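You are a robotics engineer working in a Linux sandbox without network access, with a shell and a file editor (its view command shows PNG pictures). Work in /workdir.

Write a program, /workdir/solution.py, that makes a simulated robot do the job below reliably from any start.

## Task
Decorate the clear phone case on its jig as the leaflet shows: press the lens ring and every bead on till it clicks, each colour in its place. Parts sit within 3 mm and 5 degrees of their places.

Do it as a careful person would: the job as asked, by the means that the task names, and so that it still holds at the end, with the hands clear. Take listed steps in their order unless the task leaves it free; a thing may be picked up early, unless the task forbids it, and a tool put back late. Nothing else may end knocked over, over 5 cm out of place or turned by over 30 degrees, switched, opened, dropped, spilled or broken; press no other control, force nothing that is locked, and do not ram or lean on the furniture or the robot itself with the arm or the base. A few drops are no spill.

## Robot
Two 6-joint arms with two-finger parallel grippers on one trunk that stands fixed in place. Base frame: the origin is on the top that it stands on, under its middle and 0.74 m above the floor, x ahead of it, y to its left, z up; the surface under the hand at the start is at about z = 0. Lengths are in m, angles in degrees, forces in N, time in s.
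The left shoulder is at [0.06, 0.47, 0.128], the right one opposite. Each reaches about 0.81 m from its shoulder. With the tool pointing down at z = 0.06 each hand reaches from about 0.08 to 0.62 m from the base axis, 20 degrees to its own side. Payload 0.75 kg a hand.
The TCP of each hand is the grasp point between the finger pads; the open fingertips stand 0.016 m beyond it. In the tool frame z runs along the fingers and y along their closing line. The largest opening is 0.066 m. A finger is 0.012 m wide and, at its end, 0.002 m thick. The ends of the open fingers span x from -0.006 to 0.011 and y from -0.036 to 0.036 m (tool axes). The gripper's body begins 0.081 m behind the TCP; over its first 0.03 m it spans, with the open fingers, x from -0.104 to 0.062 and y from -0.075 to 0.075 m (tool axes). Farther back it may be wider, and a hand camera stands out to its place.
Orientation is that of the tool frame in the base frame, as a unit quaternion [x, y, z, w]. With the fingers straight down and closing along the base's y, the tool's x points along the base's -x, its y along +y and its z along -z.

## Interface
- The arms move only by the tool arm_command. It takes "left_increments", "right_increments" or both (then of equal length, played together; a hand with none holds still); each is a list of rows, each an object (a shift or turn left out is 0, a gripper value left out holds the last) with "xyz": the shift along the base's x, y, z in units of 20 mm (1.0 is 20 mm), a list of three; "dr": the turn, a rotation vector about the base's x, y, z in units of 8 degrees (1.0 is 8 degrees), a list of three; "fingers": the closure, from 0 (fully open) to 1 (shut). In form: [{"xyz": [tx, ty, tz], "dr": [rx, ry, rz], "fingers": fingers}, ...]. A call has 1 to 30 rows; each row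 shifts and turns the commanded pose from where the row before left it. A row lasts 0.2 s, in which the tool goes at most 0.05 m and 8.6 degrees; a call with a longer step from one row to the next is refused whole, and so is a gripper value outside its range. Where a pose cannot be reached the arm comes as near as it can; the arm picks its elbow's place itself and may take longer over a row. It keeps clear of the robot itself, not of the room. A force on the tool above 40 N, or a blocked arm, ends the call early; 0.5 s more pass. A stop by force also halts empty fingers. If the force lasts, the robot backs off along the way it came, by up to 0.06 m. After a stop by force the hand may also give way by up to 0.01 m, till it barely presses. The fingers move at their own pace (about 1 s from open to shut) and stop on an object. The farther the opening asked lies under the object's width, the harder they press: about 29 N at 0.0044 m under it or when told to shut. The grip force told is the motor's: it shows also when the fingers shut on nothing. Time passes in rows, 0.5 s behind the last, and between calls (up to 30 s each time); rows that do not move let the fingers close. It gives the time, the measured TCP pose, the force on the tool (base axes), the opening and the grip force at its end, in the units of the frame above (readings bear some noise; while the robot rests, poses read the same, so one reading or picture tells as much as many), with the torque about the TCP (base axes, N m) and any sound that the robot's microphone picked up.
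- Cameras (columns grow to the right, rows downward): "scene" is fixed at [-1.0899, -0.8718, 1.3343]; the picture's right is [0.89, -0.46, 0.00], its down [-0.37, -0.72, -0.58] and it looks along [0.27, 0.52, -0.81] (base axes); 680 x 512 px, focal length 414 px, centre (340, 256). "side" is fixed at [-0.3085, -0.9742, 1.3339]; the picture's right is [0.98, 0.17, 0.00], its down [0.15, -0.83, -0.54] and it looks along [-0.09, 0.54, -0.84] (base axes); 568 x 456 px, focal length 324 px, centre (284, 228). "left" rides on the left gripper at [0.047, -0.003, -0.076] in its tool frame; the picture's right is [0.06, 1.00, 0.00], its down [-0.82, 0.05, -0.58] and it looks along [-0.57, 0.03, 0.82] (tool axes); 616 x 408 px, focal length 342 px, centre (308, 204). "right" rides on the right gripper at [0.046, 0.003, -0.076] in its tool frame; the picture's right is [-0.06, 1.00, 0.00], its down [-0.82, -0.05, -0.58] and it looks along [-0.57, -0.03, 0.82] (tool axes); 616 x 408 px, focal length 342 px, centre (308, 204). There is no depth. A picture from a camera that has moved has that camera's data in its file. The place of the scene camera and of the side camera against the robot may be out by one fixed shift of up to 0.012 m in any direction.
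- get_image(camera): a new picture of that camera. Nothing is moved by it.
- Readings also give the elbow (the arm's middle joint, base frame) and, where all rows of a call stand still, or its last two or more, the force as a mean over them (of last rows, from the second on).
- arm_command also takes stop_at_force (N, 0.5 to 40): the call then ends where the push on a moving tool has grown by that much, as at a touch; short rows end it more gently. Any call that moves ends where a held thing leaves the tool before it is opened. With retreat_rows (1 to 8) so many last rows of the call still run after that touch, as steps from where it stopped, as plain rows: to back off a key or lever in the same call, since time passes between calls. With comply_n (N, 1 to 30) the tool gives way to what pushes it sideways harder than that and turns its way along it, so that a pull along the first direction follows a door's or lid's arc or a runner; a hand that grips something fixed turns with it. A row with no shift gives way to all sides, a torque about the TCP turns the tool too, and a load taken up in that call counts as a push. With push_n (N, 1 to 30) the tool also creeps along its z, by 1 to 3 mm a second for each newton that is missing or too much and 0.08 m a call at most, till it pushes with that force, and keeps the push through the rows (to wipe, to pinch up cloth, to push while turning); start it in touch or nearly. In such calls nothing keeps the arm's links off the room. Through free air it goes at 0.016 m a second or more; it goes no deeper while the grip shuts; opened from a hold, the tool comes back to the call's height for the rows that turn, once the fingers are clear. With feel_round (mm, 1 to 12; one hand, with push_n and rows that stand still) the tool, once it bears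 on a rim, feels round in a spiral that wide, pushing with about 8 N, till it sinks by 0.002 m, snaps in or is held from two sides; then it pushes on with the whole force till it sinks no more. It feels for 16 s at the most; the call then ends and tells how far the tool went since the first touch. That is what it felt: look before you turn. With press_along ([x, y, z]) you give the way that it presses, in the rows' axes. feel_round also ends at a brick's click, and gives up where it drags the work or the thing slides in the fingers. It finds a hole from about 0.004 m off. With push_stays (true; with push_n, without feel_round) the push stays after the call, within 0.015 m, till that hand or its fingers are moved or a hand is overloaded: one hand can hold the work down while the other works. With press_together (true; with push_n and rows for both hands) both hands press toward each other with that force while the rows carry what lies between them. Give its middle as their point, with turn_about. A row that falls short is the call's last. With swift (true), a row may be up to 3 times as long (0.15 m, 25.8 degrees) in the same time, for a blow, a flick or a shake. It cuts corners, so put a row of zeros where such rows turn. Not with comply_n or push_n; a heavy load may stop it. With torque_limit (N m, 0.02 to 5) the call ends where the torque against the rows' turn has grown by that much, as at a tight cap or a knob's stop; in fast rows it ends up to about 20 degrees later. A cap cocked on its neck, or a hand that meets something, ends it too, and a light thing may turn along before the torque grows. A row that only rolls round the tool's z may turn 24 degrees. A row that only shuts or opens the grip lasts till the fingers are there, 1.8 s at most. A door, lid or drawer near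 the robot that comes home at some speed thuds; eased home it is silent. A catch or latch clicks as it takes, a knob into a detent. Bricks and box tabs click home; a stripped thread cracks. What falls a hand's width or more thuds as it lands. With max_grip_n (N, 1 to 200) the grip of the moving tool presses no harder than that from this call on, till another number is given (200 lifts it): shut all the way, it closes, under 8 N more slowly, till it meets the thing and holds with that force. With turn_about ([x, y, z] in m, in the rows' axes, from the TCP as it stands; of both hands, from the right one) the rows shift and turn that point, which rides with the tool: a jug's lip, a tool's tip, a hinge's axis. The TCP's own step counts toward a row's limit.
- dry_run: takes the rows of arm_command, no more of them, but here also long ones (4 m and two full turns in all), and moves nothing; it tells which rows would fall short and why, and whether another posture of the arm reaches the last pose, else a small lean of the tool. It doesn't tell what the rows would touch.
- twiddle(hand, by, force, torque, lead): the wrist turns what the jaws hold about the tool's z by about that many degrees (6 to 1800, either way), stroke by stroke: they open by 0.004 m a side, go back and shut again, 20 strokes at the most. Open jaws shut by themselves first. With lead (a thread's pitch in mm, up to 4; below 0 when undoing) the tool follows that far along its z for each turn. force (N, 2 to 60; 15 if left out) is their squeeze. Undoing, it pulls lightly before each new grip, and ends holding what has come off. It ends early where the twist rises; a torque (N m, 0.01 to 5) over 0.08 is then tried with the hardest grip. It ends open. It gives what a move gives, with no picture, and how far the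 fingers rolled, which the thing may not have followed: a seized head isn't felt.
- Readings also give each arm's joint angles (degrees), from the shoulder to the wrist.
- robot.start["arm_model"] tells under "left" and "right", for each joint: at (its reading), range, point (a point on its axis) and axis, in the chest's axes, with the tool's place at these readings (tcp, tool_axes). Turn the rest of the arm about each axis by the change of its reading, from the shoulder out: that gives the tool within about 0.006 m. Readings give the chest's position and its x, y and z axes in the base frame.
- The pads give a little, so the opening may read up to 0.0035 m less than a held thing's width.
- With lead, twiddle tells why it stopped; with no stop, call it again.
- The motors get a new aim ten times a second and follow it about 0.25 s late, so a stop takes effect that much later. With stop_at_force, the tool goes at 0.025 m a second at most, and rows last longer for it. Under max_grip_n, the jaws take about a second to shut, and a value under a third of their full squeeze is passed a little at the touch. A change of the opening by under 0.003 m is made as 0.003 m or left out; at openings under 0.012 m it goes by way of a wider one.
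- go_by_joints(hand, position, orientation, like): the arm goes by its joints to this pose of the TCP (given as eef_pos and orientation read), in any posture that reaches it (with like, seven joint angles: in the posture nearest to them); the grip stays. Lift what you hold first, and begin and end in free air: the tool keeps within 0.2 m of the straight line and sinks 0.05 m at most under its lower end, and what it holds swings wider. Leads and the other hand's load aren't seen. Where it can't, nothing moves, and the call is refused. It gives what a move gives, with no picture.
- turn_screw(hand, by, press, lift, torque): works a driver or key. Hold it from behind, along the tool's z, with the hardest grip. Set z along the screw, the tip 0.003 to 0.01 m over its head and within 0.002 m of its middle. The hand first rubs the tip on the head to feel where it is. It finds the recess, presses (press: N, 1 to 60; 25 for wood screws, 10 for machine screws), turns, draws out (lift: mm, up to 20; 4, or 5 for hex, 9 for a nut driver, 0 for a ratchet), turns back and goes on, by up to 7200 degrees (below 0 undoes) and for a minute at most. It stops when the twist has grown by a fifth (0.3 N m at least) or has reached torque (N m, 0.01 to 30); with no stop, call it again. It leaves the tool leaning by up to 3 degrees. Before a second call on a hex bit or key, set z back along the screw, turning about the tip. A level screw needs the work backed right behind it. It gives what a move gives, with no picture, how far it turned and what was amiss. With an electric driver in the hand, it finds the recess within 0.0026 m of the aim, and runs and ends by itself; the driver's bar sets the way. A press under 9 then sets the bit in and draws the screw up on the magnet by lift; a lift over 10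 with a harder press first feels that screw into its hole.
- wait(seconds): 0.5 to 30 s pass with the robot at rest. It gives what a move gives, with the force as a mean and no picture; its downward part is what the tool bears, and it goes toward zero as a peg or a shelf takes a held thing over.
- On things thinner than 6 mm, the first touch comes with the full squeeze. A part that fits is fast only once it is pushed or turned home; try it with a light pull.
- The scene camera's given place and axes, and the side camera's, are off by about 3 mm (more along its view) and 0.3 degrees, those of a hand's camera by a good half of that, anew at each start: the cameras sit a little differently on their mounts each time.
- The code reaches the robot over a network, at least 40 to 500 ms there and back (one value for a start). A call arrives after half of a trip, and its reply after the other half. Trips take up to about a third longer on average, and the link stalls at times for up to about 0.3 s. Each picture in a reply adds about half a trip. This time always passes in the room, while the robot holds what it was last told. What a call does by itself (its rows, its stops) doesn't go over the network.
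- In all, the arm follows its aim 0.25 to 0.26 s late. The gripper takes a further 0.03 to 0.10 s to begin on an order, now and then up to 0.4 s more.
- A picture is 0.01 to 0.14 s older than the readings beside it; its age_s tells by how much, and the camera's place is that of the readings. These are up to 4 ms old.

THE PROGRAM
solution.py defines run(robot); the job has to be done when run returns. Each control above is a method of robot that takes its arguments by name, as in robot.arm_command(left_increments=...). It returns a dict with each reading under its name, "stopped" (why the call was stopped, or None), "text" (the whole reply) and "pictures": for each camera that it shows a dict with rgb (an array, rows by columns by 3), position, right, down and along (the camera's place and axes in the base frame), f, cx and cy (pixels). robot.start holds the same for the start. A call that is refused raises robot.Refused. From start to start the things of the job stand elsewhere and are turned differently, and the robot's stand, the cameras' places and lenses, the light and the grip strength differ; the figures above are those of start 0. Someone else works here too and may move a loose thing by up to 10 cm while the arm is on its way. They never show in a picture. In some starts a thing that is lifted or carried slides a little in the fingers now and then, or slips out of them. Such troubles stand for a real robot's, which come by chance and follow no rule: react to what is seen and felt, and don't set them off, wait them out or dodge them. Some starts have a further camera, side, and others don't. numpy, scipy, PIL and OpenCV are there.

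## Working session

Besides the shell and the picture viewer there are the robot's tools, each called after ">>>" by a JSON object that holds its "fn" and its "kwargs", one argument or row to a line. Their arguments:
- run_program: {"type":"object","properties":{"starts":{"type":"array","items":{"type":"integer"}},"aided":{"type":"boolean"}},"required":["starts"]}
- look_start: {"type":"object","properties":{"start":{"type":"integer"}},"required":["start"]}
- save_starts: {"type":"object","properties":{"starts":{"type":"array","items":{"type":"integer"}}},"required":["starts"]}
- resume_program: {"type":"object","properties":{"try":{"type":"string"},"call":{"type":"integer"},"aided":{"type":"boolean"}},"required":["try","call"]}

Start 0 reads:
clock: 0.0
left_eef_pos: [0.3964, 0.4707, 0.2817]
left_orientation: [0.0, 1.0, 0.0, -0.006]
left_wrist_force: [0.0, 0.4, 0.2]
left_ft_torque: [-0.01, 0.0, 0.0]
left_width: 0.0659
left_grasp_force: 0.1
left_joint angles: [-0.1, -3.1, 0.0, 83.4, 0.0, 100.4, -0.2]
left_elbow: [0.1028, 0.4699, 0.431]
right_eef_pos: [0.3611, -0.3449, 0.2868]
right_orientation: [0.0, 1.0, -0.001, -0.004]
right_wrist_force: [0.2, 0.1, 0.4]
right_ft_torque: [0.0, -0.02, 0.04]
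right_width: 0.0659
right_grasp_force: 0.1
right_joint angles: [22.5, -5.1, 0.0, 84.6, 0.1, 101.0, 22.5]
right_elbow: [0.0901, -0.4569, 0.432]
chest position: [0.0001, -0.0001, 0.1278]
chest axes: [[1.0, 0.0, 0.0], [0.0, 1.0, 0.0], [0.0, 0.0, 1.0]]
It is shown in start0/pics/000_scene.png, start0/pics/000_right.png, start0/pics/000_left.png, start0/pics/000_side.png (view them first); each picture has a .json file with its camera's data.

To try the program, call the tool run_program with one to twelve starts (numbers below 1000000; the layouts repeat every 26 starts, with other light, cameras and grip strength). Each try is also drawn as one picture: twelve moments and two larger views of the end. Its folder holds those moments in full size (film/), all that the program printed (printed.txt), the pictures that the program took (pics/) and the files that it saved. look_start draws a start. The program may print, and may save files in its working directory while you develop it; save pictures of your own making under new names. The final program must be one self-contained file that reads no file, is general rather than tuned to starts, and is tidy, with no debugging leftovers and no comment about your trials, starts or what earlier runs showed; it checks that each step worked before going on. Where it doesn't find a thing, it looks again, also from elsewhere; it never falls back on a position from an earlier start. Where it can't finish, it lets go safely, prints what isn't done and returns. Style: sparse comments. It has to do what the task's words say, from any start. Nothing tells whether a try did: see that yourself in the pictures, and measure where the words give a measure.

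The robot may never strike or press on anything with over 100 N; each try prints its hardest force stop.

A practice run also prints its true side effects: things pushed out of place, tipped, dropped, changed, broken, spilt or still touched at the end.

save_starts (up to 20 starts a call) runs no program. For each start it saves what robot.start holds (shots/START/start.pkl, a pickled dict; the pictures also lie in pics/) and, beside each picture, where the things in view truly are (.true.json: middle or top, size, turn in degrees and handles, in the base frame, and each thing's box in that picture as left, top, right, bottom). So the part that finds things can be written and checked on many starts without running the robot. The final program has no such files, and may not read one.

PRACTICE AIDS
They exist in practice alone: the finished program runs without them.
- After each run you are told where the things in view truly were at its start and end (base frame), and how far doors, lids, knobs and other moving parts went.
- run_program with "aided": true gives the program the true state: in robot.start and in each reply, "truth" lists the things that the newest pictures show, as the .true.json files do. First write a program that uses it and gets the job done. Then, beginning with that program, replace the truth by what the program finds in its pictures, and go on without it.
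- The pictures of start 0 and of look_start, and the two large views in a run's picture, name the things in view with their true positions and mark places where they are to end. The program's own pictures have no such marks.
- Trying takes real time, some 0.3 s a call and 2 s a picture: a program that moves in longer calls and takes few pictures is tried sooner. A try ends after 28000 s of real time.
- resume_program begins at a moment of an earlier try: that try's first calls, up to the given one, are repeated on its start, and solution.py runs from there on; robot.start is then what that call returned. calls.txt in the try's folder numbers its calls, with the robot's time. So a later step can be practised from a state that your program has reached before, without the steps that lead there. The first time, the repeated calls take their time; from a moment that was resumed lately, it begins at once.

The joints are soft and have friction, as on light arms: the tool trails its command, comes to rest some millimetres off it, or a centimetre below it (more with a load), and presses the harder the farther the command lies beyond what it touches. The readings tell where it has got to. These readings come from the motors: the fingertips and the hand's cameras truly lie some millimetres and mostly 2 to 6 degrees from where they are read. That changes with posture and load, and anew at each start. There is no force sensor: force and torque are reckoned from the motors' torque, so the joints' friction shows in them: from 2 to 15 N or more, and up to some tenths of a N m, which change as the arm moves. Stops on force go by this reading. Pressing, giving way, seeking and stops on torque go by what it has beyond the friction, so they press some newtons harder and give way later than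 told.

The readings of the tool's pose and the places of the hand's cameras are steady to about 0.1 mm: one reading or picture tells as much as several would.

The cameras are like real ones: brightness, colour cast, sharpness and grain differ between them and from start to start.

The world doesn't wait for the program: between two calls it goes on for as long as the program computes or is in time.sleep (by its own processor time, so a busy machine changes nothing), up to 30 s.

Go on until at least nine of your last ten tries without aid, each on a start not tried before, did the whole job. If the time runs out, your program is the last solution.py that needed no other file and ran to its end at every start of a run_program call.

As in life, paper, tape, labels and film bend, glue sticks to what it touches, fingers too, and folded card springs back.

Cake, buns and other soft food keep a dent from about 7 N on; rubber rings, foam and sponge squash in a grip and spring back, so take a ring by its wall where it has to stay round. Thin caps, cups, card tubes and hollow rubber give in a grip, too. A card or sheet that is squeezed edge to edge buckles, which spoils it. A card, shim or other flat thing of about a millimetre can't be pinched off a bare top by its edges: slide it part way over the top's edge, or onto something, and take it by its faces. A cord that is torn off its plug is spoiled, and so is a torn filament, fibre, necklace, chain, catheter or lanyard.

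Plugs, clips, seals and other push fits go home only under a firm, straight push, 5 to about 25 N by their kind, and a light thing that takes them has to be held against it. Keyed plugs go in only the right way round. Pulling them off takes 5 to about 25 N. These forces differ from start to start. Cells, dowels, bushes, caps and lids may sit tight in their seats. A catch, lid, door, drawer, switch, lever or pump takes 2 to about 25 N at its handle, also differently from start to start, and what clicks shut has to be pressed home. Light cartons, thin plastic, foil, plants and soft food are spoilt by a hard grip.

```bash
cd /workdir; ls -laR . | head -50; for f in start0/pics/*.json; do echo $f; cat $f; echo; done; nproc; python3 -c "import cv2, scipy, numpy; print(cv2.__version__, scipy.__version__, numpy.__version__)"
```

```text
.:
total 16
drwxr-xr-x  4 agent agent 4096 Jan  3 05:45 .
drwxr-xr-x 22 root  root  4096 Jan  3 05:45 ..
drwxr-xr-x  2 agent agent 4096 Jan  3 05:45 pics
drwxr-xr-x  3 agent agent 4096 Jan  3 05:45 start0

./pics:
total 8
drwxr-xr-x 2 agent agent 4096 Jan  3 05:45 .
drwxr-xr-x 4 agent agent 4096 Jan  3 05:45 ..

./start0:
total 12
drwxr-xr-x 3 agent agent 4096 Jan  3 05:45 .
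drwxr-xr-x 4 agent agent 4096 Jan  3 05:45 ..
drwxr-xr-x 2 agent agent 4096 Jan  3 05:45 pics

./start0/pics:
total 1516
drwxr-xr-x 2 agent agent   4096 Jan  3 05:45 .
drwxr-xr-x 3 agent agent   4096 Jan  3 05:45 ..
-rw-r--r-- 1 agent agent    197 Jan  1  1970 000_left.json
-rw-r--r-- 1 agent agent 318940 Jan  1  1970 000_left.png
-rw-r--r-- 1 agent agent    200 Jan  1  1970 000_right.json
-rw-r--r-- 1 agent agent 272910 Jan  1  1970 000_right.png
-rw-r--r-- 1 agent agent    200 Jan  1  1970 000_scene.json
-rw-r--r-- 1 agent agent 573176 Jan  1  1970 000_scene.png
-rw-r--r-- 1 agent agent    198 Jan  1  1970 000_side.json
-rw-r--r-- 1 agent agent 360282 Jan  1  1970 000_side.png
start0/pics/000_left.json
{"position": [0.3505, 0.4673, 0.3591], "right": [-0.0597, 0.9982, 0.0004], "down": [0.8227, 0.049, 0.5664], "along": [0.5654, 0.0341, -0.8242], "f": 341.6, "cx": 308.0, "cy": 204.0, "age_s": 0.116}
start0/pics/000_right.json
{"position": [0.3162, -0.3411, 0.3641], "right": [0.0594, 0.9982, -0.0028], "down": [0.8207, -0.0473, 0.5693], "along": [0.5681, -0.0361, -0.8221], "f": 341.6, "cx": 308.0, "cy": 204.0, "age_s": 0.11}
start0/pics/000_scene.json
{"position": [-1.0899, -0.8718, 1.3343], "right": [0.8893, -0.4574, 0.0], "down": [-0.3712, -0.7218, -0.5842], "along": [0.2672, 0.5195, -0.8116], "f": 414.0, "cx": 340.0, "cy": 256.0, "age_s": 0.113}
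start0/pics/000_side.json
{"position": [-0.3085, -0.9742, 1.3339], "right": [0.9848, 0.1737, 0.0], "down": [0.1458, -0.8262, -0.5441], "along": [-0.0945, 0.5359, -0.839], "f": 323.5, "cx": 284.0, "cy": 228.0, "age_s": 0.112}
2
4.12.0 1.16.1 2.3.5
```

View /workdir/start0/pics/000_scene.png

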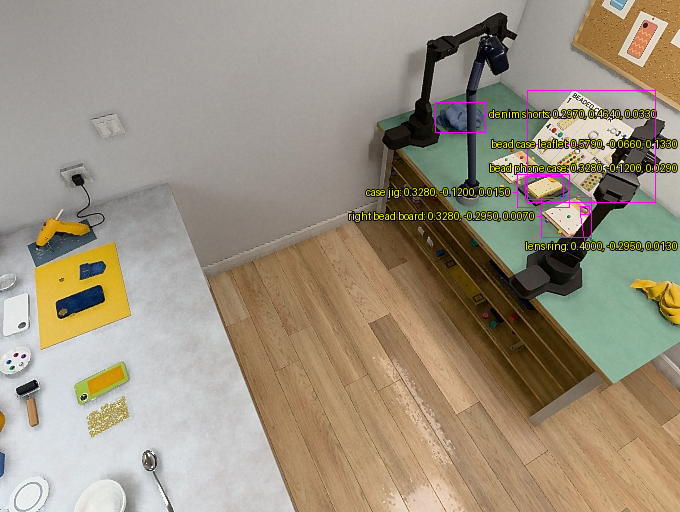

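View /workdir/start0/pics/000_right.png

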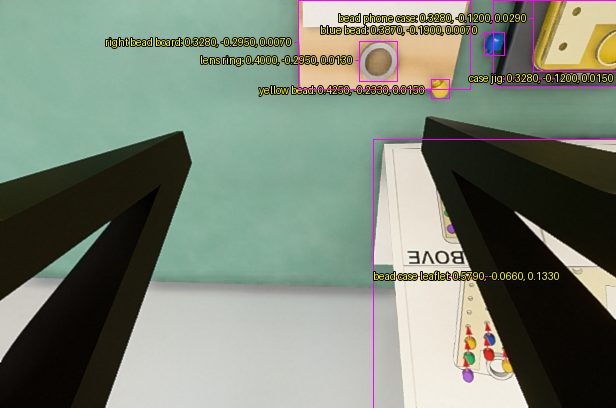

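View /workdir/start0/pics/000_left.png

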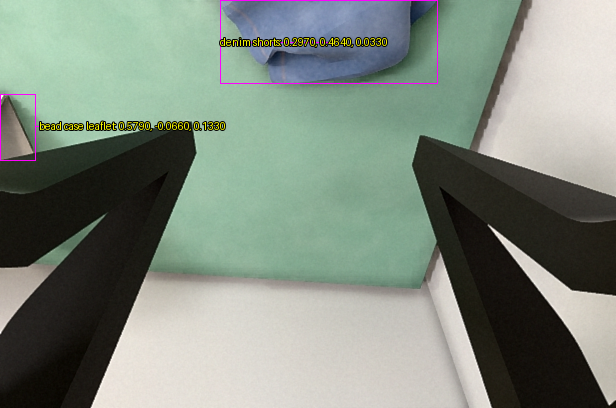

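View /workdir/start0/pics/000_side.png

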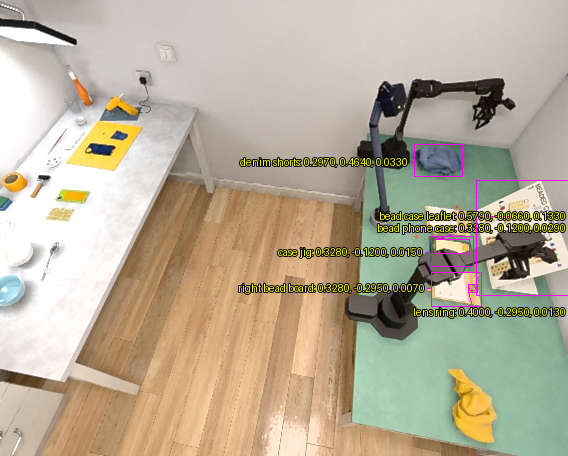

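>>> {"fn": "save_starts", "kwargs": {
  "starts": [0,1,2,3,4,5,6,7,8,9,10,11,12]
}}

```text
shots/0: start.pkl, pics/000_scene.true.json, pics/000_right.true.json, pics/000_left.true.json, pics/000_side.true.json
shots/1: start.pkl, pics/000_scene.true.json, pics/000_right.true.json, pics/000_left.true.json, pics/000_side.true.json
shots/2: start.pkl, pics/000_scene.true.json, pics/000_right.true.json, pics/000_left.true.json, pics/000_side.true.json
shots/3: start.pkl, pics/000_scene.true.json, pics/000_right.true.json, pics/000_left.true.json, pics/000_side.true.json
shots/4: start.pkl, pics/000_scene.true.json, pics/000_right.true.json, pics/000_left.true.json, pics/000_side.true.json
shots/5: start.pkl, pics/000_scene.true.json, pics/000_right.true.json, pics/000_left.true.json, pics/000_side.true.json
shots/6: start.pkl, pics/000_scene.true.json, pics/000_right.true.json, pics/000_left.true.json, pics/000_side.true.json
shots/7: start.pkl, pics/000_scene.true.json, pics/000_right.true.json, pics/000_left.true.json, pics/000_side.true.json
shots/8: start.pkl, pics/000_scene.true.json, pics/000_right.true.json, pics/000_left.true.json, pics/000_side.true.json
shots/9: start.pkl, pics/000_scene.true.json, pics/000_right.true.json, pics/000_left.true.json, pics/000_side.true.json
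shots/10: start.pkl, pics/000_scene.true.json, pics/000_right.true.json, pics/000_left.true.json, pics/000_side.true.json
shots/11: start.pkl, pics/000_scene.true.json, pics/000_right.true.json, pics/000_left.true.json, pics/000_side.true.json
shots/12: start.pkl, pics/000_scene.true.json, pics/000_right.true.json, pics/000_left.true.json, pics/000_side.true.json
```

```bash
cd /workdir; ls -la shots/0 shots/0/pics; for f in shots/0/pics/*.true.json; do echo $f; cat $f; echo; done; python3 -c "
import pickle
s=pickle.load(open('shots/0/start.pkl','rb'))
for k,v in s.items():
    if k=='pictures':
        for c,p in v.items(): print(c,{a:(b if a!='rgb' else b.shape) for a,b in p.items()})
    else: print(k,v)
"
```

```text
shots/0:
total 3272
drwxr-xr-x  3 agent agent    4096 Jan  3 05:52 .
drwxr-xr-x 15 agent agent    4096 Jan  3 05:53 ..
drwxr-xr-x  2 agent agent    4096 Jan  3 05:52 pics
-rw-r--r--  1 agent agent 3334509 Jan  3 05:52 start.pkl

shots/0/pics:
total 1564
drwxr-xr-x 2 agent agent   4096 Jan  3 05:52 .
drwxr-xr-x 3 agent agent   4096 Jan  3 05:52 ..
-rw-r--r-- 1 agent agent    197 Jan  1  1970 000_left.json
-rw-r--r-- 1 agent agent 337058 Jan  1  1970 000_left.png
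-rw-r--r-- 1 agent agent   1423 Jan  1  1970 000_left.true.json
-rw-r--r-- 1 agent agent    200 Jan  1  1970 000_right.json
-rw-r--r-- 1 agent agent 275871 Jan  1  1970 000_right.png
-rw-r--r-- 1 agent agent   1560 Jan  1  1970 000_right.true.json
-rw-r--r-- 1 agent agent    200 Jan  1  1970 000_scene.json
-rw-r--r-- 1 agent agent 573722 Jan  1  1970 000_scene.png
-rw-r--r-- 1 agent agent   1545 Jan  1  1970 000_scene.true.json
-rw-r--r-- 1 agent agent    198 Jan  1  1970 000_side.json
-rw-r--r-- 1 agent agent 363212 Jan  1  1970 000_side.png
-rw-r--r-- 1 agent agent   1546 Jan  1  1970 000_side.true.json
shots/0/pics/000_left.true.json
{"time_s": 0.0, "things": [{"name": "lens ring", "centre": [0.4, -0.295, 0.013], "size": [0.034, 0.034, 0.009], "yaw": -90.0, "tilt": 0, "foot_top_z": [0.008, 0.017]}, {"name": "yellow bead", "centre": [0.425, -0.233, 0.015], "size": [0.014, 0.013, 0.018], "yaw": 127.0, "tilt": 90, "foot_top_z": [0.008, 0.021]}, {"name": "blue bead", "centre": [0.387, -0.19, 0.007], "size": [0.014, 0.013, 0.018], "yaw": 85.0, "tilt": 90, "foot_top_z": [-0.003, 0.016]}, {"name": "denim shorts", "centre": [0.297, 0.464, 0.033], "corners": [[0.192, 0.518, 0.001], [0.223, 0.371, 0.034], [0.447, 0.426, 0.002], [0.421, 0.545, 0.003]], "top_z": 0.115, "own_corners": [[0.287, 0.418, 0.001], [0.417, 0.427, 0.001], [0.416, 0.532, 0.006], [0.267, 0.557, 0.002]], "lies_open": 0.18, "neck": [0.373, 0.484, 0.001], "box": [220, 0, 437, 83]}, {"name": "right bead board", "centre": [0.328, -0.295, 0.007], "size": [0.15, 0.2, 0.014], "yaw": -90.0, "tilt": 0, "foot_top_z": [0.0, 0.014]}, {"name": "bead phone case", "centre": [0.328, -0.12, 0.029], "size": [0.079, 0.156, 0.015], "yaw": -90.0, "tilt": 0, "foot_top_z": [0.021, 0.036]}, {"name": "case jig", "centre": [0.328, -0.12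, 0.015], "size": [0.12, 0.19, 0.03], "yaw": -90.0, "tilt": 0, "foot_top_z": [0.0, 0.03]}, {"name": "bead case leaflet", "centre": [0.579, -0.066, 0.133], "size": [0.42, 0.193, 0.265], "yaw": -88.0, "tilt": 0, "foot_top_z": [0.0, 0.265], "box": [0, 94, 35, 160]}]}
shots/0/pics/000_right.true.json
{"time_s": 0.0, "things": [{"name": "lens ring", "centre": [0.4, -0.295, 0.013], "size": [0.034, 0.034, 0.009], "yaw": -90.0, "tilt": 0, "foot_top_z": [0.008, 0.017], "box": [359, 41, 397, 81]}, {"name": "yellow bead", "centre": [0.425, -0.233, 0.015], "size": [0.014, 0.013, 0.018], "yaw": 127.0, "tilt": 90, "foot_top_z": [0.008, 0.021], "box": [431, 79, 449, 98]}, {"name": "blue bead", "centre": [0.387, -0.19, 0.007], "size": [0.014, 0.013, 0.018], "yaw": 85.0, "tilt": 90, "foot_top_z": [-0.003, 0.016], "box": [484, 32, 504, 55]}, {"name": "denim shorts", "centre": [0.297, 0.464, 0.033], "corners": [[0.192, 0.518, 0.001], [0.223, 0.371, 0.034], [0.447, 0.426, 0.002], [0.421, 0.545, 0.003]], "top_z": 0.115, "own_corners": [[0.287, 0.418, 0.001], [0.417, 0.427, 0.001], [0.416, 0.532, 0.006], [0.267, 0.557, 0.002]], "lies_open": 0.18, "neck": [0.373, 0.484, 0.001]}, {"name": "right bead board", "centre": [0.328, -0.295, 0.007], "size": [0.15, 0.2, 0.014], "yaw": -90.0, "tilt": 0, "foot_top_z": [0.0, 0.014], "box": [298, 0, 470, 89]}, {"name": "bead phone case", "centre": [0.328, -0.12, 0.029], "size": [0.079, 0.156, 0.015], "yaw": -90.0, "tilt": 0, "foot_top_z": [0.021, 0.036], "box": [533, 0, 616, 71]}, {"name": "case jig", "centre": [0.328, -0.12, 0.015], "size": [0.12, 0.19, 0.03], "yaw": -90.0, "tilt": 0, "foot_top_z": [0.0, 0.03], "box": [493, 0, 616, 86]}, {"name": "bead case leaflet", "centre": [0.579, -0.066, 0.133], "size": [0.42, 0.193, 0.265], "yaw": -88.0, "tilt": 0, "foot_top_z":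 [0.0, 0.265], "box": [373, 139, 616, 408]}]}
shots/0/pics/000_scene.true.json
{"time_s": 0.0, "things": [{"name": "lens ring", "centre": [0.4, -0.295, 0.013], "size": [0.034, 0.034, 0.009], "yaw": -90.0, "tilt": 0, "foot_top_z": [0.008, 0.017], "box": [580, 206, 589, 214]}, {"name": "yellow bead", "centre": [0.425, -0.233, 0.015], "size": [0.014, 0.013, 0.018], "yaw": 127.0, "tilt": 90, "foot_top_z": [0.008, 0.021]}, {"name": "blue bead", "centre": [0.387, -0.19, 0.007], "size": [0.014, 0.013, 0.018], "yaw": 85.0, "tilt": 90, "foot_top_z": [-0.003, 0.016]}, {"name": "denim shorts", "centre": [0.297, 0.464, 0.033], "corners": [[0.192, 0.518, 0.001], [0.223, 0.371, 0.034], [0.447, 0.426, 0.002], [0.421, 0.545, 0.003]], "top_z": 0.115, "own_corners": [[0.287, 0.418, 0.001], [0.417, 0.427, 0.001], [0.416, 0.532, 0.006], [0.267, 0.557, 0.002]], "lies_open": 0.18, "neck": [0.373, 0.484, 0.001], "box": [435, 102, 485, 132]}, {"name": "right bead board", "centre": [0.328, -0.295, 0.007], "size": [0.15, 0.2, 0.014], "yaw": -90.0, "tilt": 0, "foot_top_z": [0.0, 0.014], "box": [541, 197, 591, 237]}, {"name": "bead phone case", "centre": [0.328, -0.12, 0.029], "size": [0.079, 0.156, 0.015], "yaw": -90.0, "tilt": 0, "foot_top_z": [0.021, 0.036], "box": [526, 177, 563, 199]}, {"name": "case jig", "centre": [0.328, -0.12, 0.015], "size": [0.12, 0.19, 0.03], "yaw": -90.0, "tilt": 0, "foot_top_z": [0.0, 0.03], "box": [517, 174, 569, 207]}, {"name": "bead case leaflet", "centre": [0.579, -0.066, 0.133], "size": [0.42, 0.193, 0.265], "yaw": -88.0, "tilt": 0, "foot_top_z": [0.0, 0.265], "box": [527, 90, 655, 202]}]}
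shots/0/pics/000_side.true.json
{"time_s": 0.0, "things": [{"name": "lens ring", "centre": [0.4, -0.295, 0.013], "size": [0.034, 0.034, 0.009], "yaw": -90.0, "tilt": 0, "foot_top_z": [0.008, 0.017], "box": [468, 284, 477, 292]}, {"name": "yellow bead", "centre": [0.425, -0.233, 0.015], "size": [0.014, 0.013, 0.018], "yaw": 127.0, "tilt": 90, "foot_top_z": [0.008, 0.021]}, {"name": "blue bead", "centre": [0.387, -0.19, 0.007], "size": [0.014, 0.013, 0.018], "yaw": 85.0, "tilt": 90, "foot_top_z": [-0.003, 0.016]}, {"name": "denim shorts", "centre": [0.297, 0.464, 0.033], "corners": [[0.192, 0.518, 0.001], [0.223, 0.371, 0.034], [0.447, 0.426, 0.002], [0.421, 0.545, 0.003]], "top_z": 0.115, "own_corners": [[0.287, 0.418, 0.001], [0.417, 0.427, 0.001], [0.416, 0.532, 0.006], [0.267, 0.557, 0.002]], "lies_open": 0.18, "neck": [0.373, 0.484, 0.001], "box": [414, 144, 462, 176]}, {"name": "right bead board", "centre": [0.328, -0.295, 0.007], "size": [0.15, 0.2, 0.014], "yaw": -90.0, "tilt": 0, "foot_top_z": [0.0, 0.014], "box": [431, 272, 481, 306]}, {"name": "bead phone case", "centre": [0.328, -0.12, 0.029], "size": [0.079, 0.156, 0.015], "yaw": -90.0, "tilt": 0, "foot_top_z": [0.021, 0.036], "box": [435, 239, 470, 253]}, {"name": "case jig", "centre": [0.328, -0.12, 0.015], "size": [0.12, 0.19, 0.03], "yaw": -90.0, "tilt": 0, "foot_top_z": [0.0, 0.03], "box": [429, 236, 473, 266]}, {"name": "bead case leaflet", "centre": [0.579, -0.066, 0.133], "size": [0.42, 0.193, 0.265], "yaw": -88.0, "tilt": 0, "foot_top_z": [0.0, 0.265], "box": [476, 180, 568, 295]}]}
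stopped None
text clock: 0.0
left_eef_pos: [0.3964, 0.4707, 0.2817]
left_orientation: [0.0, 1.0, 0.0, -0.006]
left_wrist_force: [0.0, 0.4, 0.2]
left_ft_torque: [-0.01, 0.0, 0.0]
left_width: 0.0659
left_grasp_force: 0.1
left_joint angles: [-0.1, -3.1, 0.0, 83.4, 0.0, 100.4, -0.2]
left_elbow: [0.1028, 0.4699, 0.431]
right_eef_pos: [0.3611, -0.3449, 0.2868]
right_orientation: [0.0, 1.0, -0.001, -0.004]
right_wrist_force: [0.2, 0.1, 0.4]
right_ft_torque: [0.0, -0.02, 0.04]
right_width: 0.0659
right_grasp_force: 0.1
right_joint angles: [22.5, -5.1, 0.0, 84.6, 0.1, 101.0, 22.5]
right_elbow: [0.0901, -0.4569, 0.432]
chest position: [0.0001, -0.0001, 0.1278]
chest axes: [[1.0, 0.0, 0.0], [0.0, 1.0, 0.0], [0.0, 0.0, 1.0]]
clock 0.0
left_eef_pos [0.3964, 0.4707, 0.2817]
left_orientation [0.0, 1.0, 0.0, -0.006]
left_wrist_force [0.0, 0.4, 0.2]
left_ft_torque [-0.01, 0.0, 0.0]
left_width 0.0659
left_grasp_force 0.1
left_joint angles [-0.1, -3.1, 0.0, 83.4, 0.0, 100.4, -0.2]
left_elbow [0.1028, 0.4699, 0.431]
right_eef_pos [0.3611, -0.3449, 0.2868]
right_orientation [0.0, 1.0, -0.001, -0.004]
right_wrist_force [0.2, 0.1, 0.4]
right_ft_torque [0.0, -0.02, 0.04]
right_width 0.0659
right_grasp_force 0.1
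right_joint angles [22.5, -5.1, 0.0, 84.6, 0.1, 101.0, 22.5]
right_elbow [0.0901, -0.4569, 0.432]
chest position [0.0001, -0.0001, 0.1278]
chest axes [[1.0, 0.0, 0.0], [0.0, 1.0, 0.0], [0.0, 0.0, 1.0]]
scene {'position': array([-1.0899, -0.8718,  1.3343]), 'right': array([ 0.8893, -0.4574,  0.    ]), 'down': array([-0.3712, -0.7218, -0.5842]), 'along': array([ 0.2672,  0.5195, -0.8116]), 'f': 414.0, 'cx': 340.0, 'cy': 256.0, 'age_s': 0.113, 'rgb': (512, 680, 3)}
right {'position': array([ 0.3162, -0.3411,  0.3641]), 'right': array([ 0.0594,  0.9982, -0.0028]), 'down': array([ 0.8207, -0.0473,  0.5693]), 'along': array([ 0.5681, -0.0361, -0.8221]), 'f': 341.6, 'cx': 308.0, 'cy': 204.0, 'age_s': 0.11, 'rgb': (408, 616, 3)}
left {'position': array([0.3505, 0.4673, 0.3591]), 'right': array([-5.970e-02,  9.982e-01,  4.000e-04]), 'down': array([0.8227, 0.049 , 0.5664]), 'along': array([ 0.5654,  0.0341, -0.8242]), 'f': 341.6, 'cx': 308.0, 'cy': 204.0, 'age_s': 0.116, 'rgb': (408, 616, 3)}
side {'position': array([-0.3085, -0.9742,  1.3339]), 'right': array([0.9848, 0.1737, 0.    ]), 'down': array([ 0.1458, -0.8262, -0.5441]), 'along': array([-0.0945,  0.5359, -0.839 ]), 'f': 323.5, 'cx': 284.0, 'cy': 228.0, 'age_s': 0.112, 'rgb': (456, 568, 3)}
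arm_model {'left': {'at': [-0.15, -3.13, 0.0, 83.41, 0.02, 100.43, -0.2], 'range': [[-175.0, 175.0], [-104.0, 70.0], [0.0, 0.0], [2.0, 178.0], [-175.0, 175.0], [-105.0, 126.0], [-175.0, 175.0]], 'point': [[0.06, 0.47, -0.048], [0.06, 0.47, 0.0], [0.06, 0.47, 0.0], [0.1031, 0.4701, 0.3028], [0.3002, 0.4706, 0.3366], [0.3988, 0.4709, 0.3535], [0.3975, 0.4708, 0.2488]], 'axis': [[0.0, 0.0, -1.0], [-0.0026, 1.0, 0.0], [0.0, 0.0, 0.0], [-0.0026, 1.0, 0.0], [-0.9856, -0.0025, -0.1689], [-0.0025, 1.0, -0.0004], [0.0124, 0.0004, 0.9999]], 'slides': [False, False, False, False, False, False, False], 'tcp': [0.3964, 0.4708, 0.1538], 'tool_axes': [[-0.9999, 0.0002, 0.0116], [0.0002, 1.0, -0.0004], [-0.0116, -0.0004, -0.9999]]}, 'right': {'at': [22.54, -5.07, 0.0, 84.64, 0.07, 100.96, 22.48], 'range': [[-175.0, 175.0], [-104.0, 70.0], [0.0, 0.0], [2.0, 178.0], [-175.0, 175.0], [-105.0, 126.0], [-175.0, 175.0]], 'point': [[0.06, -0.47, -0.048], [0.06, -0.47, 0.0], [0.06, -0.47, 0.0], [0.0903, -0.4574, 0.3041], [0.272, -0.382, 0.3403], [0.3628, -0.3443, 0.3584], [0.3619, -0.3446, 0.2537]], 'axis': [[0.0, 0.0, 1.0], [-0.3833, 0.9236, 0.0], [0.0, 0.0, 0.0], [-0.3833, 0.9236, 0.0], [0.9084, 0.3769, 0.1811], [-0.3835, 0.9236, 0.0012], [-0.009, -0.0025, -1.0]], 'slides': [False, False, False, False, False, False, False], 'tcp': [0.3611, -0.3448, 0.1587], 'tool_axes': [[-1.0, -0.0005, 0.0082], [-0.0005, 1.0, -0.0025], [-0.0082, -0.0025, -1.0]]}}
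```

```bash
cd /workdir; python3 -c "
import json,pickle
for i in range(13):
    t=json.load(open(f'shots/{i}/pics/000_scene.true.json'))
    s=pickle.load(open(f'shots/{i}/start.pkl','rb'))
    print('---',i, s['left_eef_pos'], s['right_eef_pos'], s['chest position'], {c:(round(p['f']),p['rgb'].shape[:2]) for c,p in s['pictures'].items()}, s['pictures']['scene']['position'])
    for x in t['things']:
        print('  ',x['name'],x['centre'],x.get('size'),x.get('yaw'),x.get('tilt'),x.get('foot_top_z'))
"
```

```text
--- 0 [0.3964, 0.4707, 0.2817] [0.3611, -0.3449, 0.2868] [0.0001, -0.0001, 0.1278] {'scene': (414, (512, 680)), 'right': (342, (408, 616)), 'left': (342, (408, 616)), 'side': (324, (456, 568))} [-1.0899 -0.8718  1.3343]
   lens ring [0.4, -0.295, 0.013] [0.034, 0.034, 0.009] -90.0 0 [0.008, 0.017]
   yellow bead [0.425, -0.233, 0.015] [0.014, 0.013, 0.018] 127.0 90 [0.008, 0.021]
   blue bead [0.387, -0.19, 0.007] [0.014, 0.013, 0.018] 85.0 90 [-0.003, 0.016]
   denim shorts [0.297, 0.464, 0.033] None None None None
   right bead board [0.328, -0.295, 0.007] [0.15, 0.2, 0.014] -90.0 0 [0.0, 0.014]
   bead phone case [0.328, -0.12, 0.029] [0.079, 0.156, 0.015] -90.0 0 [0.021, 0.036]
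   case jig [0.328, -0.12, 0.015] [0.12, 0.19, 0.03] -90.0 0 [0.0, 0.03]
   bead case leaflet [0.579, -0.066, 0.133] [0.42, 0.193, 0.265] -88.0 0 [0.0, 0.265]
--- 1 [0.3156, 0.1605, 0.2381] [0.3332, -0.1194, 0.2378] [-0.0, 0.0, 0.1282] {'scene': (381, (512, 680)), 'right': (342, (408, 616)), 'left': (342, (408, 616)), 'side': (380, (456, 568))} [-0.3421 -0.9685  1.3524]
   lens ring [0.433, -0.179, 0.011] [0.034, 0.034, 0.009] -117.0 23 [-0.002, 0.024]
   yellow bead [0.402, -0.13, 0.015] [0.014, 0.013, 0.018] 44.0 90 [0.008, 0.021]
   green bead [0.415, -0.264, 0.007] [0.014, 0.013, 0.018] 43.0 90 [0.0, 0.013]
   green bead [0.305, -0.145, 0.019] [0.014, 0.013, 0.018] -90.0 0 [0.01, 0.028]
   blue bead [0.424, -0.06, 0.007] [0.014, 0.013, 0.018] -133.0 90 [0.0, 0.013]
   green bead [0.383, 0.139, 0.015] [0.014, 0.013, 0.018] -116.0 90 [0.008, 0.021]
   red bead [0.392, 0.202, 0.015] [0.014, 0.013, 0.018] 78.0 90 [0.008, 0.021]
   green bead [0.35, 0.253, 0.019] [0.014, 0.013, 0.018] -90.0 0 [0.01, 0.028]
   yellow bead [0.461, 0.133, 0.007] [0.014, 0.013, 0.018] 155.0 90 [-0.002, 0.015]
   red bead [0.311, 0.106, 0.007] [0.014, 0.013, 0.018] -174.0 90 [-0.002, 0.015]
   green bead [0.349, 0.29, 0.007] [0.014, 0.013, 0.018] 11.0 90 [0.0, 0.013]
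   right bead board [0.328, -0.145, 0.007] [0.15, 0.2, 0.014] -90.0 0 [0.0, 0.014]
   left bead board [0.328, 0.205, 0.007] [0.15, 0.2, 0.014] -90.0 0 [0.0, 0.014]
   bead phone case [0.328, 0.03, 0.029] [0.079, 0.156, 0.015] -90.0 0 [0.021, 0.036]
   case jig [0.328, 0.03, 0.015] [0.12, 0.19, 0.03] -90.0 0 [0.0, 0.03]
   bead case leaflet [0.591, 0.056, 0.133] [0.42, 0.193, 0.265] -83.0 0 [0.0, 0.265]
--- 2 [0.3525, 0.045, 0.2369] [0.3715, -0.2843, 0.2388] [0.0, -0.0, 0.128] {'scene': (459, (512, 680)), 'right': (342, (408, 616)), 'left': (342, (408, 616)), 'side': (315, (456, 568))} [ 0.6227 -0.9803  0.4726]
   lens ring [0.436, -0.241, 0.01] [0.034, 0.034, 0.009] 29.0 20 [-0.002, 0.022]
   purple bead [0.248, -0.351, 0.007] [0.014, 0.013, 0.018] 57.0 90 [0.0, 0.013]
   yellow bead [0.251, -0.143, 0.007] [0.014, 0.013, 0.018] -178.0 90 [0.0, 0.013]
   green bead [0.381, -0.289, 0.015] [0.014, 0.013, 0.018] -96.0 90 [0.008, 0.021]
   red bead [0.168, -0.02, 0.007] [0.014, 0.013, 0.018] 119.0 90 [0.0, 0.013]
   green bead [0.361, -0.162, 0.007] [0.014, 0.013, 0.018] 64.0 90 [-0.003, 0.016]
   blue bead [0.419, -0.161, 0.007] [0.014, 0.013, 0.018] -83.0 90 [0.0, 0.013]
   yellow bead [0.209, 0.02, 0.007] [0.014, 0.013, 0.018] -86.0 90 [0.0, 0.013]
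   green bead [0.446, 0.105, 0.007] [0.014, 0.013, 0.018] 14.0 90 [-0.002, 0.015]
   green bead [0.421, 0.072, 0.015] [0.014, 0.013, 0.018] -87.0 90 [0.008, 0.021]
   yellow bead [0.193, -0.243, 0.007] [0.014, 0.013, 0.018] -44.0 90 [-0.003, 0.016]
   yellow bead [0.321, 0.189, 0.007] [0.014, 0.013, 0.018] 43.0 90 [0.0, 0.013]
   red bead [0.381, 0.114, 0.015] [0.014, 0.013, 0.018] 168.0 90 [0.008, 0.021]
   bead phone case [0.328, -0.07, 0.029] [0.079, 0.156, 0.015] -90.0 0 [0.021, 0.036]
   left bead board [0.328, 0.105, 0.007] [0.15, 0.2, 0.014] -90.0 0 [0.0, 0.014]
   right bead board [0.328, -0.245, 0.007] [0.15, 0.2, 0.014] -90.0 0 [0.0, 0.014]
--- 3 [0.3383, 0.1049, 0.2374] [0.3109, -0.1711, 0.2377] [-0.0001, 0.0001, 0.128] {'scene': (437, (512, 680)), 'right': (342, (408, 616)), 'left': (342, (408, 616)), 'side': (403, (456, 568))} [ 0.3471 -0.6391  1.2403]
   lens ring [0.417, -0.204, 0.013] [0.034, 0.034, 0.009] -97.0 0 [0.008, 0.017]
   purple bead [0.432, -0.276, 0.015] [0.014, 0.013, 0.018] -169.0 90 [0.008, 0.021]
   green bead [0.422, -0.316, 0.007] [0.014, 0.013, 0.018] -10.0 90 [0.0, 0.013]
   blue bead [0.431, -0.143, 0.015] [0.014, 0.013, 0.018] -168.0 90 [0.008, 0.021]
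   red bead [0.388, 0.059, 0.007] [0.014, 0.013, 0.018] 100.0 90 [-0.003, 0.016]
   green bead [0.427, 0.164, 0.015] [0.014, 0.013, 0.018] -109.0 90 [0.008, 0.021]
   yellow bead [0.362, -0.099, 0.007] [0.014, 0.013, 0.018] 58.0 90 [-0.002, 0.015]
   yellow bead [0.407, 0.116, 0.015] [0.014, 0.013, 0.018] 55.0 90 [0.008, 0.021]
   red bead [0.421, 0.223, 0.015] [0.014, 0.013, 0.018] -83.0 90 [0.008, 0.021]
   left bead board [0.328, 0.155, 0.007] [0.15, 0.2, 0.014] -90.0 0 [0.0, 0.014]
   right bead board [0.346, -0.195, 0.007] [0.15, 0.2, 0.014] -97.0 0 [0.0, 0.014]
   bead phone case [0.328, -0.02, 0.029] [0.079, 0.156, 0.015] -90.0 0 [0.021, 0.036]
   case jig [0.328, -0.02, 0.015] [0.12, 0.19, 0.03] -90.0 0 [0.0, 0.03]
   bead case leaflet [0.579, 0.009, 0.133] [0.42, 0.193, 0.265] -87.0 0 [0.0, 0.265]
--- 4 [0.2902, 0.0127, 0.2379] [0.3264, -0.332, 0.3241] [0.0, -0.0001, 0.128] {'scene': (408, (512, 680)), 'right': (342, (408, 616)), 'left': (342, (408, 616)), 'side': (416, (456, 568))} [0.6164 0.2454 1.0964]
   lens ring [0.436, -0.347, 0.01] [0.034, 0.034, 0.009] -71.0 19 [-0.002, 0.021]
   yellow bead [0.424, -0.258, 0.015] [0.014, 0.013, 0.018] -90.0 90 [0.008, 0.021]
   green bead [0.352, -0.4, 0.007] [0.014, 0.013, 0.018] -13.0 90 [0.0, 0.013]
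   blue bead [0.382, -0.195, 0.007] [0.014, 0.013, 0.018] -130.0 90 [0.0, 0.013]
   green bead [0.352, 0.189, 0.007] [0.014, 0.013, 0.018] -89.0 90 [0.0, 0.013]
   red bead [0.382, 0.015, 0.015] [0.014, 0.013, 0.018] 162.0 90 [0.008, 0.021]
   green bead [0.311, -0.049, 0.007] [0.014, 0.013, 0.018] 1.0 90 [0.0, 0.013]
   yellow bead [0.303, 0.169, 0.007] [0.014, 0.013, 0.018] -68.0 90 [0.0, 0.013]
   red bead [0.478, 0.092, 0.007] [0.014, 0.013, 0.018] -146.0 90 [-0.003, 0.016]
   green bead [0.444, 0.005, 0.007] [0.014, 0.013, 0.018] 180.0 90 [-0.002, 0.015]
   left bead board [0.328, 0.055, 0.007] [0.15, 0.2, 0.014] -90.0 0 [0.0, 0.014]
   bead phone case [0.328, -0.12, 0.029] [0.079, 0.156, 0.015] -90.0 0 [0.021, 0.036]
   case jig [0.328, -0.12, 0.015] [0.12, 0.19, 0.03] -90.0 0 [0.0, 0.03]
   right bead board [0.328, -0.295, 0.007] [0.15, 0.2, 0.014] -90.0 0 [0.0, 0.014]
   bead case leaflet [0.591, -0.124, 0.133] [0.42, 0.193, 0.265] -90.0 0 [0.0, 0.265]
   lens board [0.098, 0.035, -0.136] [0.19, 0.18, 0.008] -90.0 0 [-0.14, -0.132]
--- 5 [0.3039, 0.1819, 0.2922] [0.324, -0.1429, 0.2374] [0.0, 0.0001, 0.128] {'scene': (479, (512, 680)), 'right': (342, (408, 616)), 'left': (342, (408, 616)), 'side': (334, (456, 568))} [-1.3591 -0.7117  1.2653]
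   lens ring [0.4, -0.145, 0.013] [0.034, 0.034, 0.009] -90.0 0 [0.008, 0.017]
   green bead [0.398, -0.191, 0.015] [0.014, 0.013, 0.018] 25.0 90 [0.008, 0.021]
   green bead [0.274, -0.045, 0.007] [0.014, 0.013, 0.018] -121.0 90 [-0.002, 0.015]
   green bead [0.433, 0.123, 0.007] [0.014, 0.013, 0.018] -87.0 90 [0.0, 0.013]
   red bead [0.406, 0.102, 0.007] [0.014, 0.013, 0.018] 25.0 90 [0.0, 0.013]
   green bead [0.366, 0.289, 0.007] [0.014, 0.013, 0.018] 3.0 90 [0.0, 0.013]
   yellow bead [0.376, -0.097, 0.016] [0.014, 0.013, 0.018] 85.0 107 [0.005, 0.026]
   yellow bead [0.413, 0.158, 0.015] [0.014, 0.013, 0.018] -41.0 90 [0.008, 0.021]
   red bead [0.424, 0.195, 0.015] [0.014, 0.013, 0.018] 125.0 90 [0.008, 0.021]
   green bead [0.388, 0.222, 0.015] [0.014, 0.013, 0.018] -148.0 90 [0.008, 0.021]
   right bead board [0.328, -0.145, 0.007] [0.15, 0.2, 0.014] -90.0 0 [0.0, 0.014]
   bead phone case [0.328, 0.03, 0.029] [0.079, 0.156, 0.015] -90.0 0 [0.021, 0.036]
   case jig [0.328, 0.03, 0.015] [0.12, 0.19, 0.03] -90.0 0 [0.0, 0.03]
   left bead board [0.34, 0.198, 0.007] [0.15, 0.2, 0.014] -85.0 0 [0.0, 0.014]
   bead case leaflet [0.564, 0.102, 0.133] [0.42, 0.193, 0.265] -91.0 0 [0.0, 0.265]
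--- 6 [0.3472, 0.0732, 0.2371] [0.331, -0.2562, 0.2755] [-0.0, 0.0001, 0.1279] {'scene': (514, (512, 680)), 'right': (342, (408, 616)), 'left': (342, (408, 616)), 'side': (471, (456, 568))} [-1.1889 -1.1649  1.5875]
   lens ring [0.426, -0.236, 0.013] [0.034, 0.034, 0.009] -161.0 0 [0.008, 0.017]
   yellow bead [0.313, -0.144, 0.007] [0.014, 0.013, 0.018] 58.0 90 [0.0, 0.013]
   green bead [0.378, -0.34, 0.007] [0.014, 0.013, 0.018] 65.0 90 [-0.003, 0.016]
   green bead [0.381, -0.191, 0.015] [0.014, 0.013, 0.018] 139.0 90 [0.008, 0.021]
   red bead [0.414, 0.06, 0.015] [0.014, 0.013, 0.018] 156.0 90 [0.008, 0.021]
   green bead [0.301, 0.187, 0.008] [0.014, 0.013, 0.018] 111.0 113 [-0.002, 0.018]
   yellow bead [0.413, 0.101, 0.015] [0.014, 0.013, 0.018] 3.0 90 [0.008, 0.021]
   red bead [0.414, 0.147, 0.015] [0.014, 0.013, 0.018] -173.0 90 [0.008, 0.021]
   green bead [0.384, 0.147, 0.015] [0.014, 0.013, 0.018] -49.0 90 [0.008, 0.021]
   left bead board [0.328, 0.105, 0.007] [0.15, 0.2, 0.014] -90.0 0 [0.0, 0.014]
   bead phone case [0.328, -0.07, 0.029] [0.079, 0.156, 0.015] -90.0 0 [0.021, 0.036]
   case jig [0.328, -0.07, 0.015] [0.12, 0.19, 0.03] -90.0 0 [0.0, 0.03]
   right bead board [0.328, -0.245, 0.007] [0.15, 0.2, 0.014] -90.0 0 [0.0, 0.014]
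   bead case leaflet [0.564, -0.118, 0.133] [0.42, 0.193, 0.265] -89.0 0 [0.0, 0.265]
--- 7 [0.3431, 0.0904, 0.2379] [0.3117, -0.1688, 0.2607] [-0.0001, 0.0, 0.1278] {'scene': (392, (512, 680)), 'right': (342, (408, 616)), 'left': (342, (408, 616)), 'side': (368, (456, 568))} [ 0.4731 -0.4139  1.2637]
   lens ring [0.431, -0.206, 0.012] [0.034, 0.034, 0.009] 61.0 27 [-0.003, 0.026]
   green bead [0.373, -0.349, 0.007] [0.014, 0.013, 0.018] 134.0 90 [0.0, 0.013]
   green bead [0.387, 0.132, 0.015] [0.014, 0.013, 0.018] -48.0 90 [0.008, 0.021]
   red bead [0.341, 0.049, 0.008] [0.014, 0.013, 0.018] 0.0 118 [-0.002, 0.018]
   green bead [0.352, 0.201, 0.019] [0.014, 0.013, 0.018] -90.0 0 [0.01, 0.028]
   yellow bead [0.305, -0.147, 0.019] [0.014, 0.013, 0.018] -90.0 0 [0.01, 0.028]
   red bead [0.421, 0.111, 0.015] [0.014, 0.013, 0.018] 79.0 90 [0.008, 0.021]
   green bead [0.402, 0.17, 0.015] [0.014, 0.013, 0.018] 29.0 90 [0.008, 0.021]
   bead phone case [0.328, -0.02, 0.029] [0.079, 0.156, 0.015] -90.0 0 [0.021, 0.036]
   left bead board [0.33, 0.153, 0.007] [0.15, 0.2, 0.014] -90.0 0 [0.0, 0.014]
   case jig [0.328, -0.02, 0.015] [0.12, 0.19, 0.03] -90.0 0 [0.0, 0.03]
   right bead board [0.328, -0.195, 0.007] [0.15, 0.2, 0.014] -90.0 0 [0.0, 0.014]
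   bead case leaflet [0.591, 0.07, 0.133] [0.42, 0.193, 0.265] -86.0 0 [0.0, 0.265]
--- 8 [0.289, 0.0321, 0.266] [0.3532, -0.2242, 0.2389] [0.0001, 0.0001, 0.1279] {'scene': (441, (512, 680)), 'right': (342, (408, 616)), 'left': (342, (408, 616)), 'side': (410, (456, 568))} [ 0.603  -0.5016  1.0767]
   lens ring [0.435, -0.213, 0.009] [0.034, 0.034, 0.009] -63.0 17 [-0.002, 0.02]
   purple bead [0.21, -0.312, 0.007] [0.014, 0.013, 0.018] -178.0 90 [-0.002, 0.015]
   yellow bead [0.227, -0.25, 0.015] [0.014, 0.013, 0.018] 73.0 90 [0.008, 0.021]
   green bead [0.304, -0.374, 0.007] [0.014, 0.013, 0.018] -27.0 90 [0.0, 0.013]
   green bead [0.296, -0.149, 0.007] [0.014, 0.013, 0.018] -164.0 90 [0.0, 0.013]
   yellow bead [0.261, 0.104, 0.019] [0.014, 0.013, 0.018] -42.0 0 [0.01, 0.028]
   blue bead [0.376, -0.203, 0.015] [0.014, 0.013, 0.018] 15.0 90 [0.008, 0.021]
   green bead [0.387, 0.128, 0.015] [0.014, 0.013, 0.018] -180.0 90 [0.008, 0.021]
   red bead [0.405, 0.095, 0.015] [0.014, 0.013, 0.018] -88.0 90 [0.008, 0.021]
   green bead [0.445, 0.186, 0.007] [0.014, 0.013, 0.018] -148.0 90 [-0.003, 0.016]
   yellow bead [0.349, -0.162, 0.007] [0.014, 0.013, 0.018] -106.0 90 [0.0, 0.013]
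   yellow bead [0.372, 0.194, 0.007] [0.014, 0.013, 0.018] 14.0 90 [0.0, 0.013]
   red bead [0.336, 0.016, 0.007] [0.014, 0.013, 0.018] -122.0 90 [-0.002, 0.015]
   green bead [0.407, 0.065, 0.015] [0.014, 0.013, 0.018] -108.0 90 [0.008, 0.021]
   right bead board [0.324, -0.25, 0.007] [0.15, 0.2, 0.014] -89.0 0 [0.0, 0.014]
   bead phone case [0.328, -0.07, 0.029] [0.079, 0.156, 0.015] -90.0 0 [0.021, 0.036]
--- 9 [0.2689, 0.2311, 0.3091] [0.3467, -0.0738, 0.2366] [-0.0, 0.0001, 0.1282] {'scene': (398, (512, 680)), 'right': (342, (408, 616)), 'left': (342, (408, 616)), 'side': (387, (456, 568))} [-1.0556 -0.8323  1.3096]
   lens ring [0.408, -0.107, 0.013] [0.034, 0.034, 0.009] -88.0 0 [0.008, 0.017]
   yellow bead [0.42, -0.059, 0.015] [0.014, 0.013, 0.018] 105.0 90 [0.008, 0.021]
   green bead [0.423, -0.179, 0.015] [0.014, 0.013, 0.018] 65.0 90 [0.008, 0.021]
   blue bead [0.367, -0.011, 0.007] [0.014, 0.013, 0.018] -120.0 90 [0.0, 0.013]
   green bead [0.425, 0.294, 0.015] [0.014, 0.013, 0.018] -99.0 90 [0.008, 0.021]
   red bead [0.381, 0.322, 0.015] [0.014, 0.013, 0.018] 50.0 90 [0.008, 0.021]
   yellow bead [0.32, -0.003, 0.007] [0.014, 0.013, 0.018] 68.0 90 [-0.002, 0.015]
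   yellow bead [0.39, 0.24, 0.015] [0.014, 0.013, 0.018] 131.0 90 [0.008, 0.021]
   red bead [0.403, 0.184, 0.015] [0.014, 0.013, 0.018] 101.0 90 [0.008, 0.021]
   green bead [0.35, 0.207, 0.019] [0.014, 0.013, 0.018] -90.0 0 [0.01, 0.028]
   right bead board [0.336, -0.109, 0.007] [0.15, 0.2, 0.014] -88.0 0 [0.0, 0.014]
   bead phone case [0.328, 0.08, 0.029] [0.079, 0.156, 0.015] -90.0 0 [0.021, 0.036]
   case jig [0.328, 0.08, 0.015] [0.12, 0.19, 0.03] -90.0 0 [0.0, 0.03]
   bead case leaflet [0.57, 0.072, 0.133] [0.42, 0.193, 0.265] -88.0 0 [0.0, 0.265]
   left bead board [0.328, 0.255, 0.007] [0.15, 0.2, 0.014] -90.0 0 [0.0, 0.014]
--- 10 [0.2766, 0.0883, 0.2744] [0.3372, -0.2475, 0.2766] [-0.0001, -0.0002, 0.1279] {'scene': (451, (512, 680)), 'right': (342, (408, 616)), 'left': (342, (408, 616)), 'side': (317, (456, 568))} [-1.4631 -0.887   1.1191]
   lens ring [0.436, -0.252, 0.01] [0.034, 0.034, 0.009] -142.0 20 [-0.002, 0.022]
   purple bead [0.378, -0.216, 0.015] [0.014, 0.013, 0.018] 34.0 90 [0.008, 0.022]
   green bead [0.389, -0.32, 0.015] [0.014, 0.013, 0.018] 151.0 90 [0.008, 0.021]
   green bead [0.389, -0.256, 0.015] [0.014, 0.013, 0.018] -101.0 90 [0.008, 0.021]
   yellow bead [0.287, 0.005, 0.007] [0.014, 0.013, 0.018] -132.0 90 [0.0, 0.013]
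   blue bead [0.435, -0.162, 0.007] [0.014, 0.013, 0.018] -177.0 90 [0.0, 0.013]
   green bead [0.41, 0.094, 0.015] [0.014, 0.013, 0.018] -18.0 90 [0.008, 0.021]
   red bead [0.414, 0.14, 0.015] [0.014, 0.013, 0.018] 87.0 90 [0.008, 0.021]
   green bead [0.394, 0.179, 0.015] [0.014, 0.013, 0.018] 99.0 90 [0.008, 0.021]
   yellow bead [0.26, -0.153, 0.009] [0.014, 0.013, 0.018] -150.0 146 [-0.003, 0.02]
   yellow bead [0.328, 0.021, 0.007] [0.014, 0.013, 0.018] -43.0 90 [0.0, 0.013]
   red bead [0.305, 0.153, 0.019] [0.014, 0.013, 0.018] -90.0 0 [0.01, 0.028]
   green bead [0.308, 0.213, 0.007] [0.014, 0.013, 0.018] -179.0 90 [0.0, 0.013]
   right bead board [0.328, -0.245, 0.007] [0.15, 0.2, 0.014] -90.0 0 [0.0, 0.014]
   left bead board [0.328, 0.105, 0.007] [0.15, 0.2, 0.014] -90.0 0 [0.0, 0.014]
   bead phone case [0.328, -0.07, 0.029] [0.079, 0.156, 0.015] -90.0 0 [0.021, 0.036]
--- 11 [0.319, 0.1542, 0.2841] [0.3328, -0.1222, 0.2675] [0.0001, -0.0001, 0.1278] {'scene': (414, (512, 680)), 'right': (342, (408, 616)), 'left': (342, (408, 616)), 'side': (626, (456, 568))} [-1.3333 -1.0529  0.9656]
   lens ring [0.4, -0.145, 0.013] [0.034, 0.034, 0.009] -90.0 0 [0.008, 0.017]
   yellow bead [0.416, -0.079, 0.015] [0.014, 0.013, 0.018] 140.0 90 [0.008, 0.021]
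   green bead [0.38, -0.197, 0.015] [0.014, 0.013, 0.018] -132.0 90 [0.008, 0.021]
   green bead [0.384, 0.164, 0.015] [0.014, 0.013, 0.018] -62.0 90 [0.008, 0.021]
   red bead [0.344, 0.116, 0.009] [0.014, 0.013, 0.018] 2.0 146 [-0.003, 0.02]
   green bead [0.456, 0.24, 0.007] [0.014, 0.013, 0.018] -161.0 90 [-0.003, 0.016]
   yellow bead [0.377, -0.06, 0.007] [0.014, 0.013, 0.018] -65.0 90 [-0.002, 0.015]
   yellow bead [0.417, 0.146, 0.015] [0.014, 0.013, 0.018] 108.0 90 [0.008, 0.021]
   red bead [0.305, 0.253, 0.019] [0.014, 0.013, 0.018] -90.0 0 [0.01, 0.028]
   green bead [0.387, 0.29, 0.007] [0.014, 0.013, 0.018] 66.0 90 [0.0, 0.013]
   right bead board [0.328, -0.145, 0.007] [0.15, 0.2, 0.014] -90.0 0 [0.0, 0.014]
   bead phone case [0.328, 0.03, 0.029] [0.079, 0.156, 0.015] -90.0 0 [0.021, 0.036]
   left bead board [0.328, 0.205, 0.007] [0.15, 0.2, 0.014] -90.0 0 [0.0, 0.014]
   case jig [0.328, 0.03, 0.015] [0.12, 0.19, 0.03] -90.0 0 [0.0, 0.03]
   bead case leaflet [0.573, 0.057, 0.133] [0.42, 0.193, 0.265] -87.0 0 [0.0, 0.265]
--- 12 [0.3503, 0.0545, 0.2362] [0.3061, -0.1784, 0.2386] [0.0001, 0.0001, 0.1279] {'scene': (421, (512, 680)), 'right': (342, (408, 616)), 'left': (342, (408, 616)), 'side': (438, (456, 568))} [-1.2325 -1.1468  1.0204]
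   lens ring [0.388, -0.237, 0.013] [0.034, 0.034, 0.009] -75.0 0 [0.008, 0.017]
   purple bead [0.331, -0.154, 0.007] [0.014, 0.013, 0.018] 105.0 90 [-0.003, 0.016]
   yellow bead [0.412, -0.185, 0.015] [0.014, 0.013, 0.018] 53.0 90 [0.008, 0.021]
   green bead [0.423, -0.284, 0.015] [0.014, 0.013, 0.018] -99.0 90 [0.008, 0.021]
   blue bead [0.381, -0.145, 0.007] [0.014, 0.013, 0.018] 98.0 90 [0.0, 0.013]
   green bead [0.305, 0.105, 0.019] [0.014, 0.013, 0.018] -90.0 0 [0.01, 0.028]
   red bead [0.415, 0.132, 0.015] [0.014, 0.013, 0.018] 7.0 90 [0.008, 0.021]
   green bead [0.387, 0.145, 0.015] [0.014, 0.013, 0.018] -77.0 90 [0.008, 0.021]
   red bead [0.401, 0.057, 0.015] [0.014, 0.013, 0.018] 135.0 90 [0.008, 0.021]
   green bead [0.381, 0.192, 0.009] [0.014, 0.013, 0.018] 167.0 146 [-0.004, 0.021]
   bead phone case [0.328, -0.07, 0.029] [0.079, 0.156, 0.015] -90.0 0 [0.021, 0.036]
   left bead board [0.328, 0.105, 0.007] [0.15, 0.2, 0.014] -90.0 0 [0.0, 0.014]
   right bead board [0.328, -0.245, 0.007] [0.15, 0.2, 0.014] -90.0 0 [0.0, 0.014]
   case jig [0.328, -0.07, 0.015] [0.12, 0.19, 0.03] -90.0 0 [0.0, 0.03]
   bead case leaflet [0.586, 0.003, 0.133] [0.42, 0.193, 0.265] -89.0 0 [0.0, 0.265]
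   lens board [0.098, 0.085, -0.136] [0.19, 0.18, 0.008] -90.0 0 [-0.14, -0.132]
```

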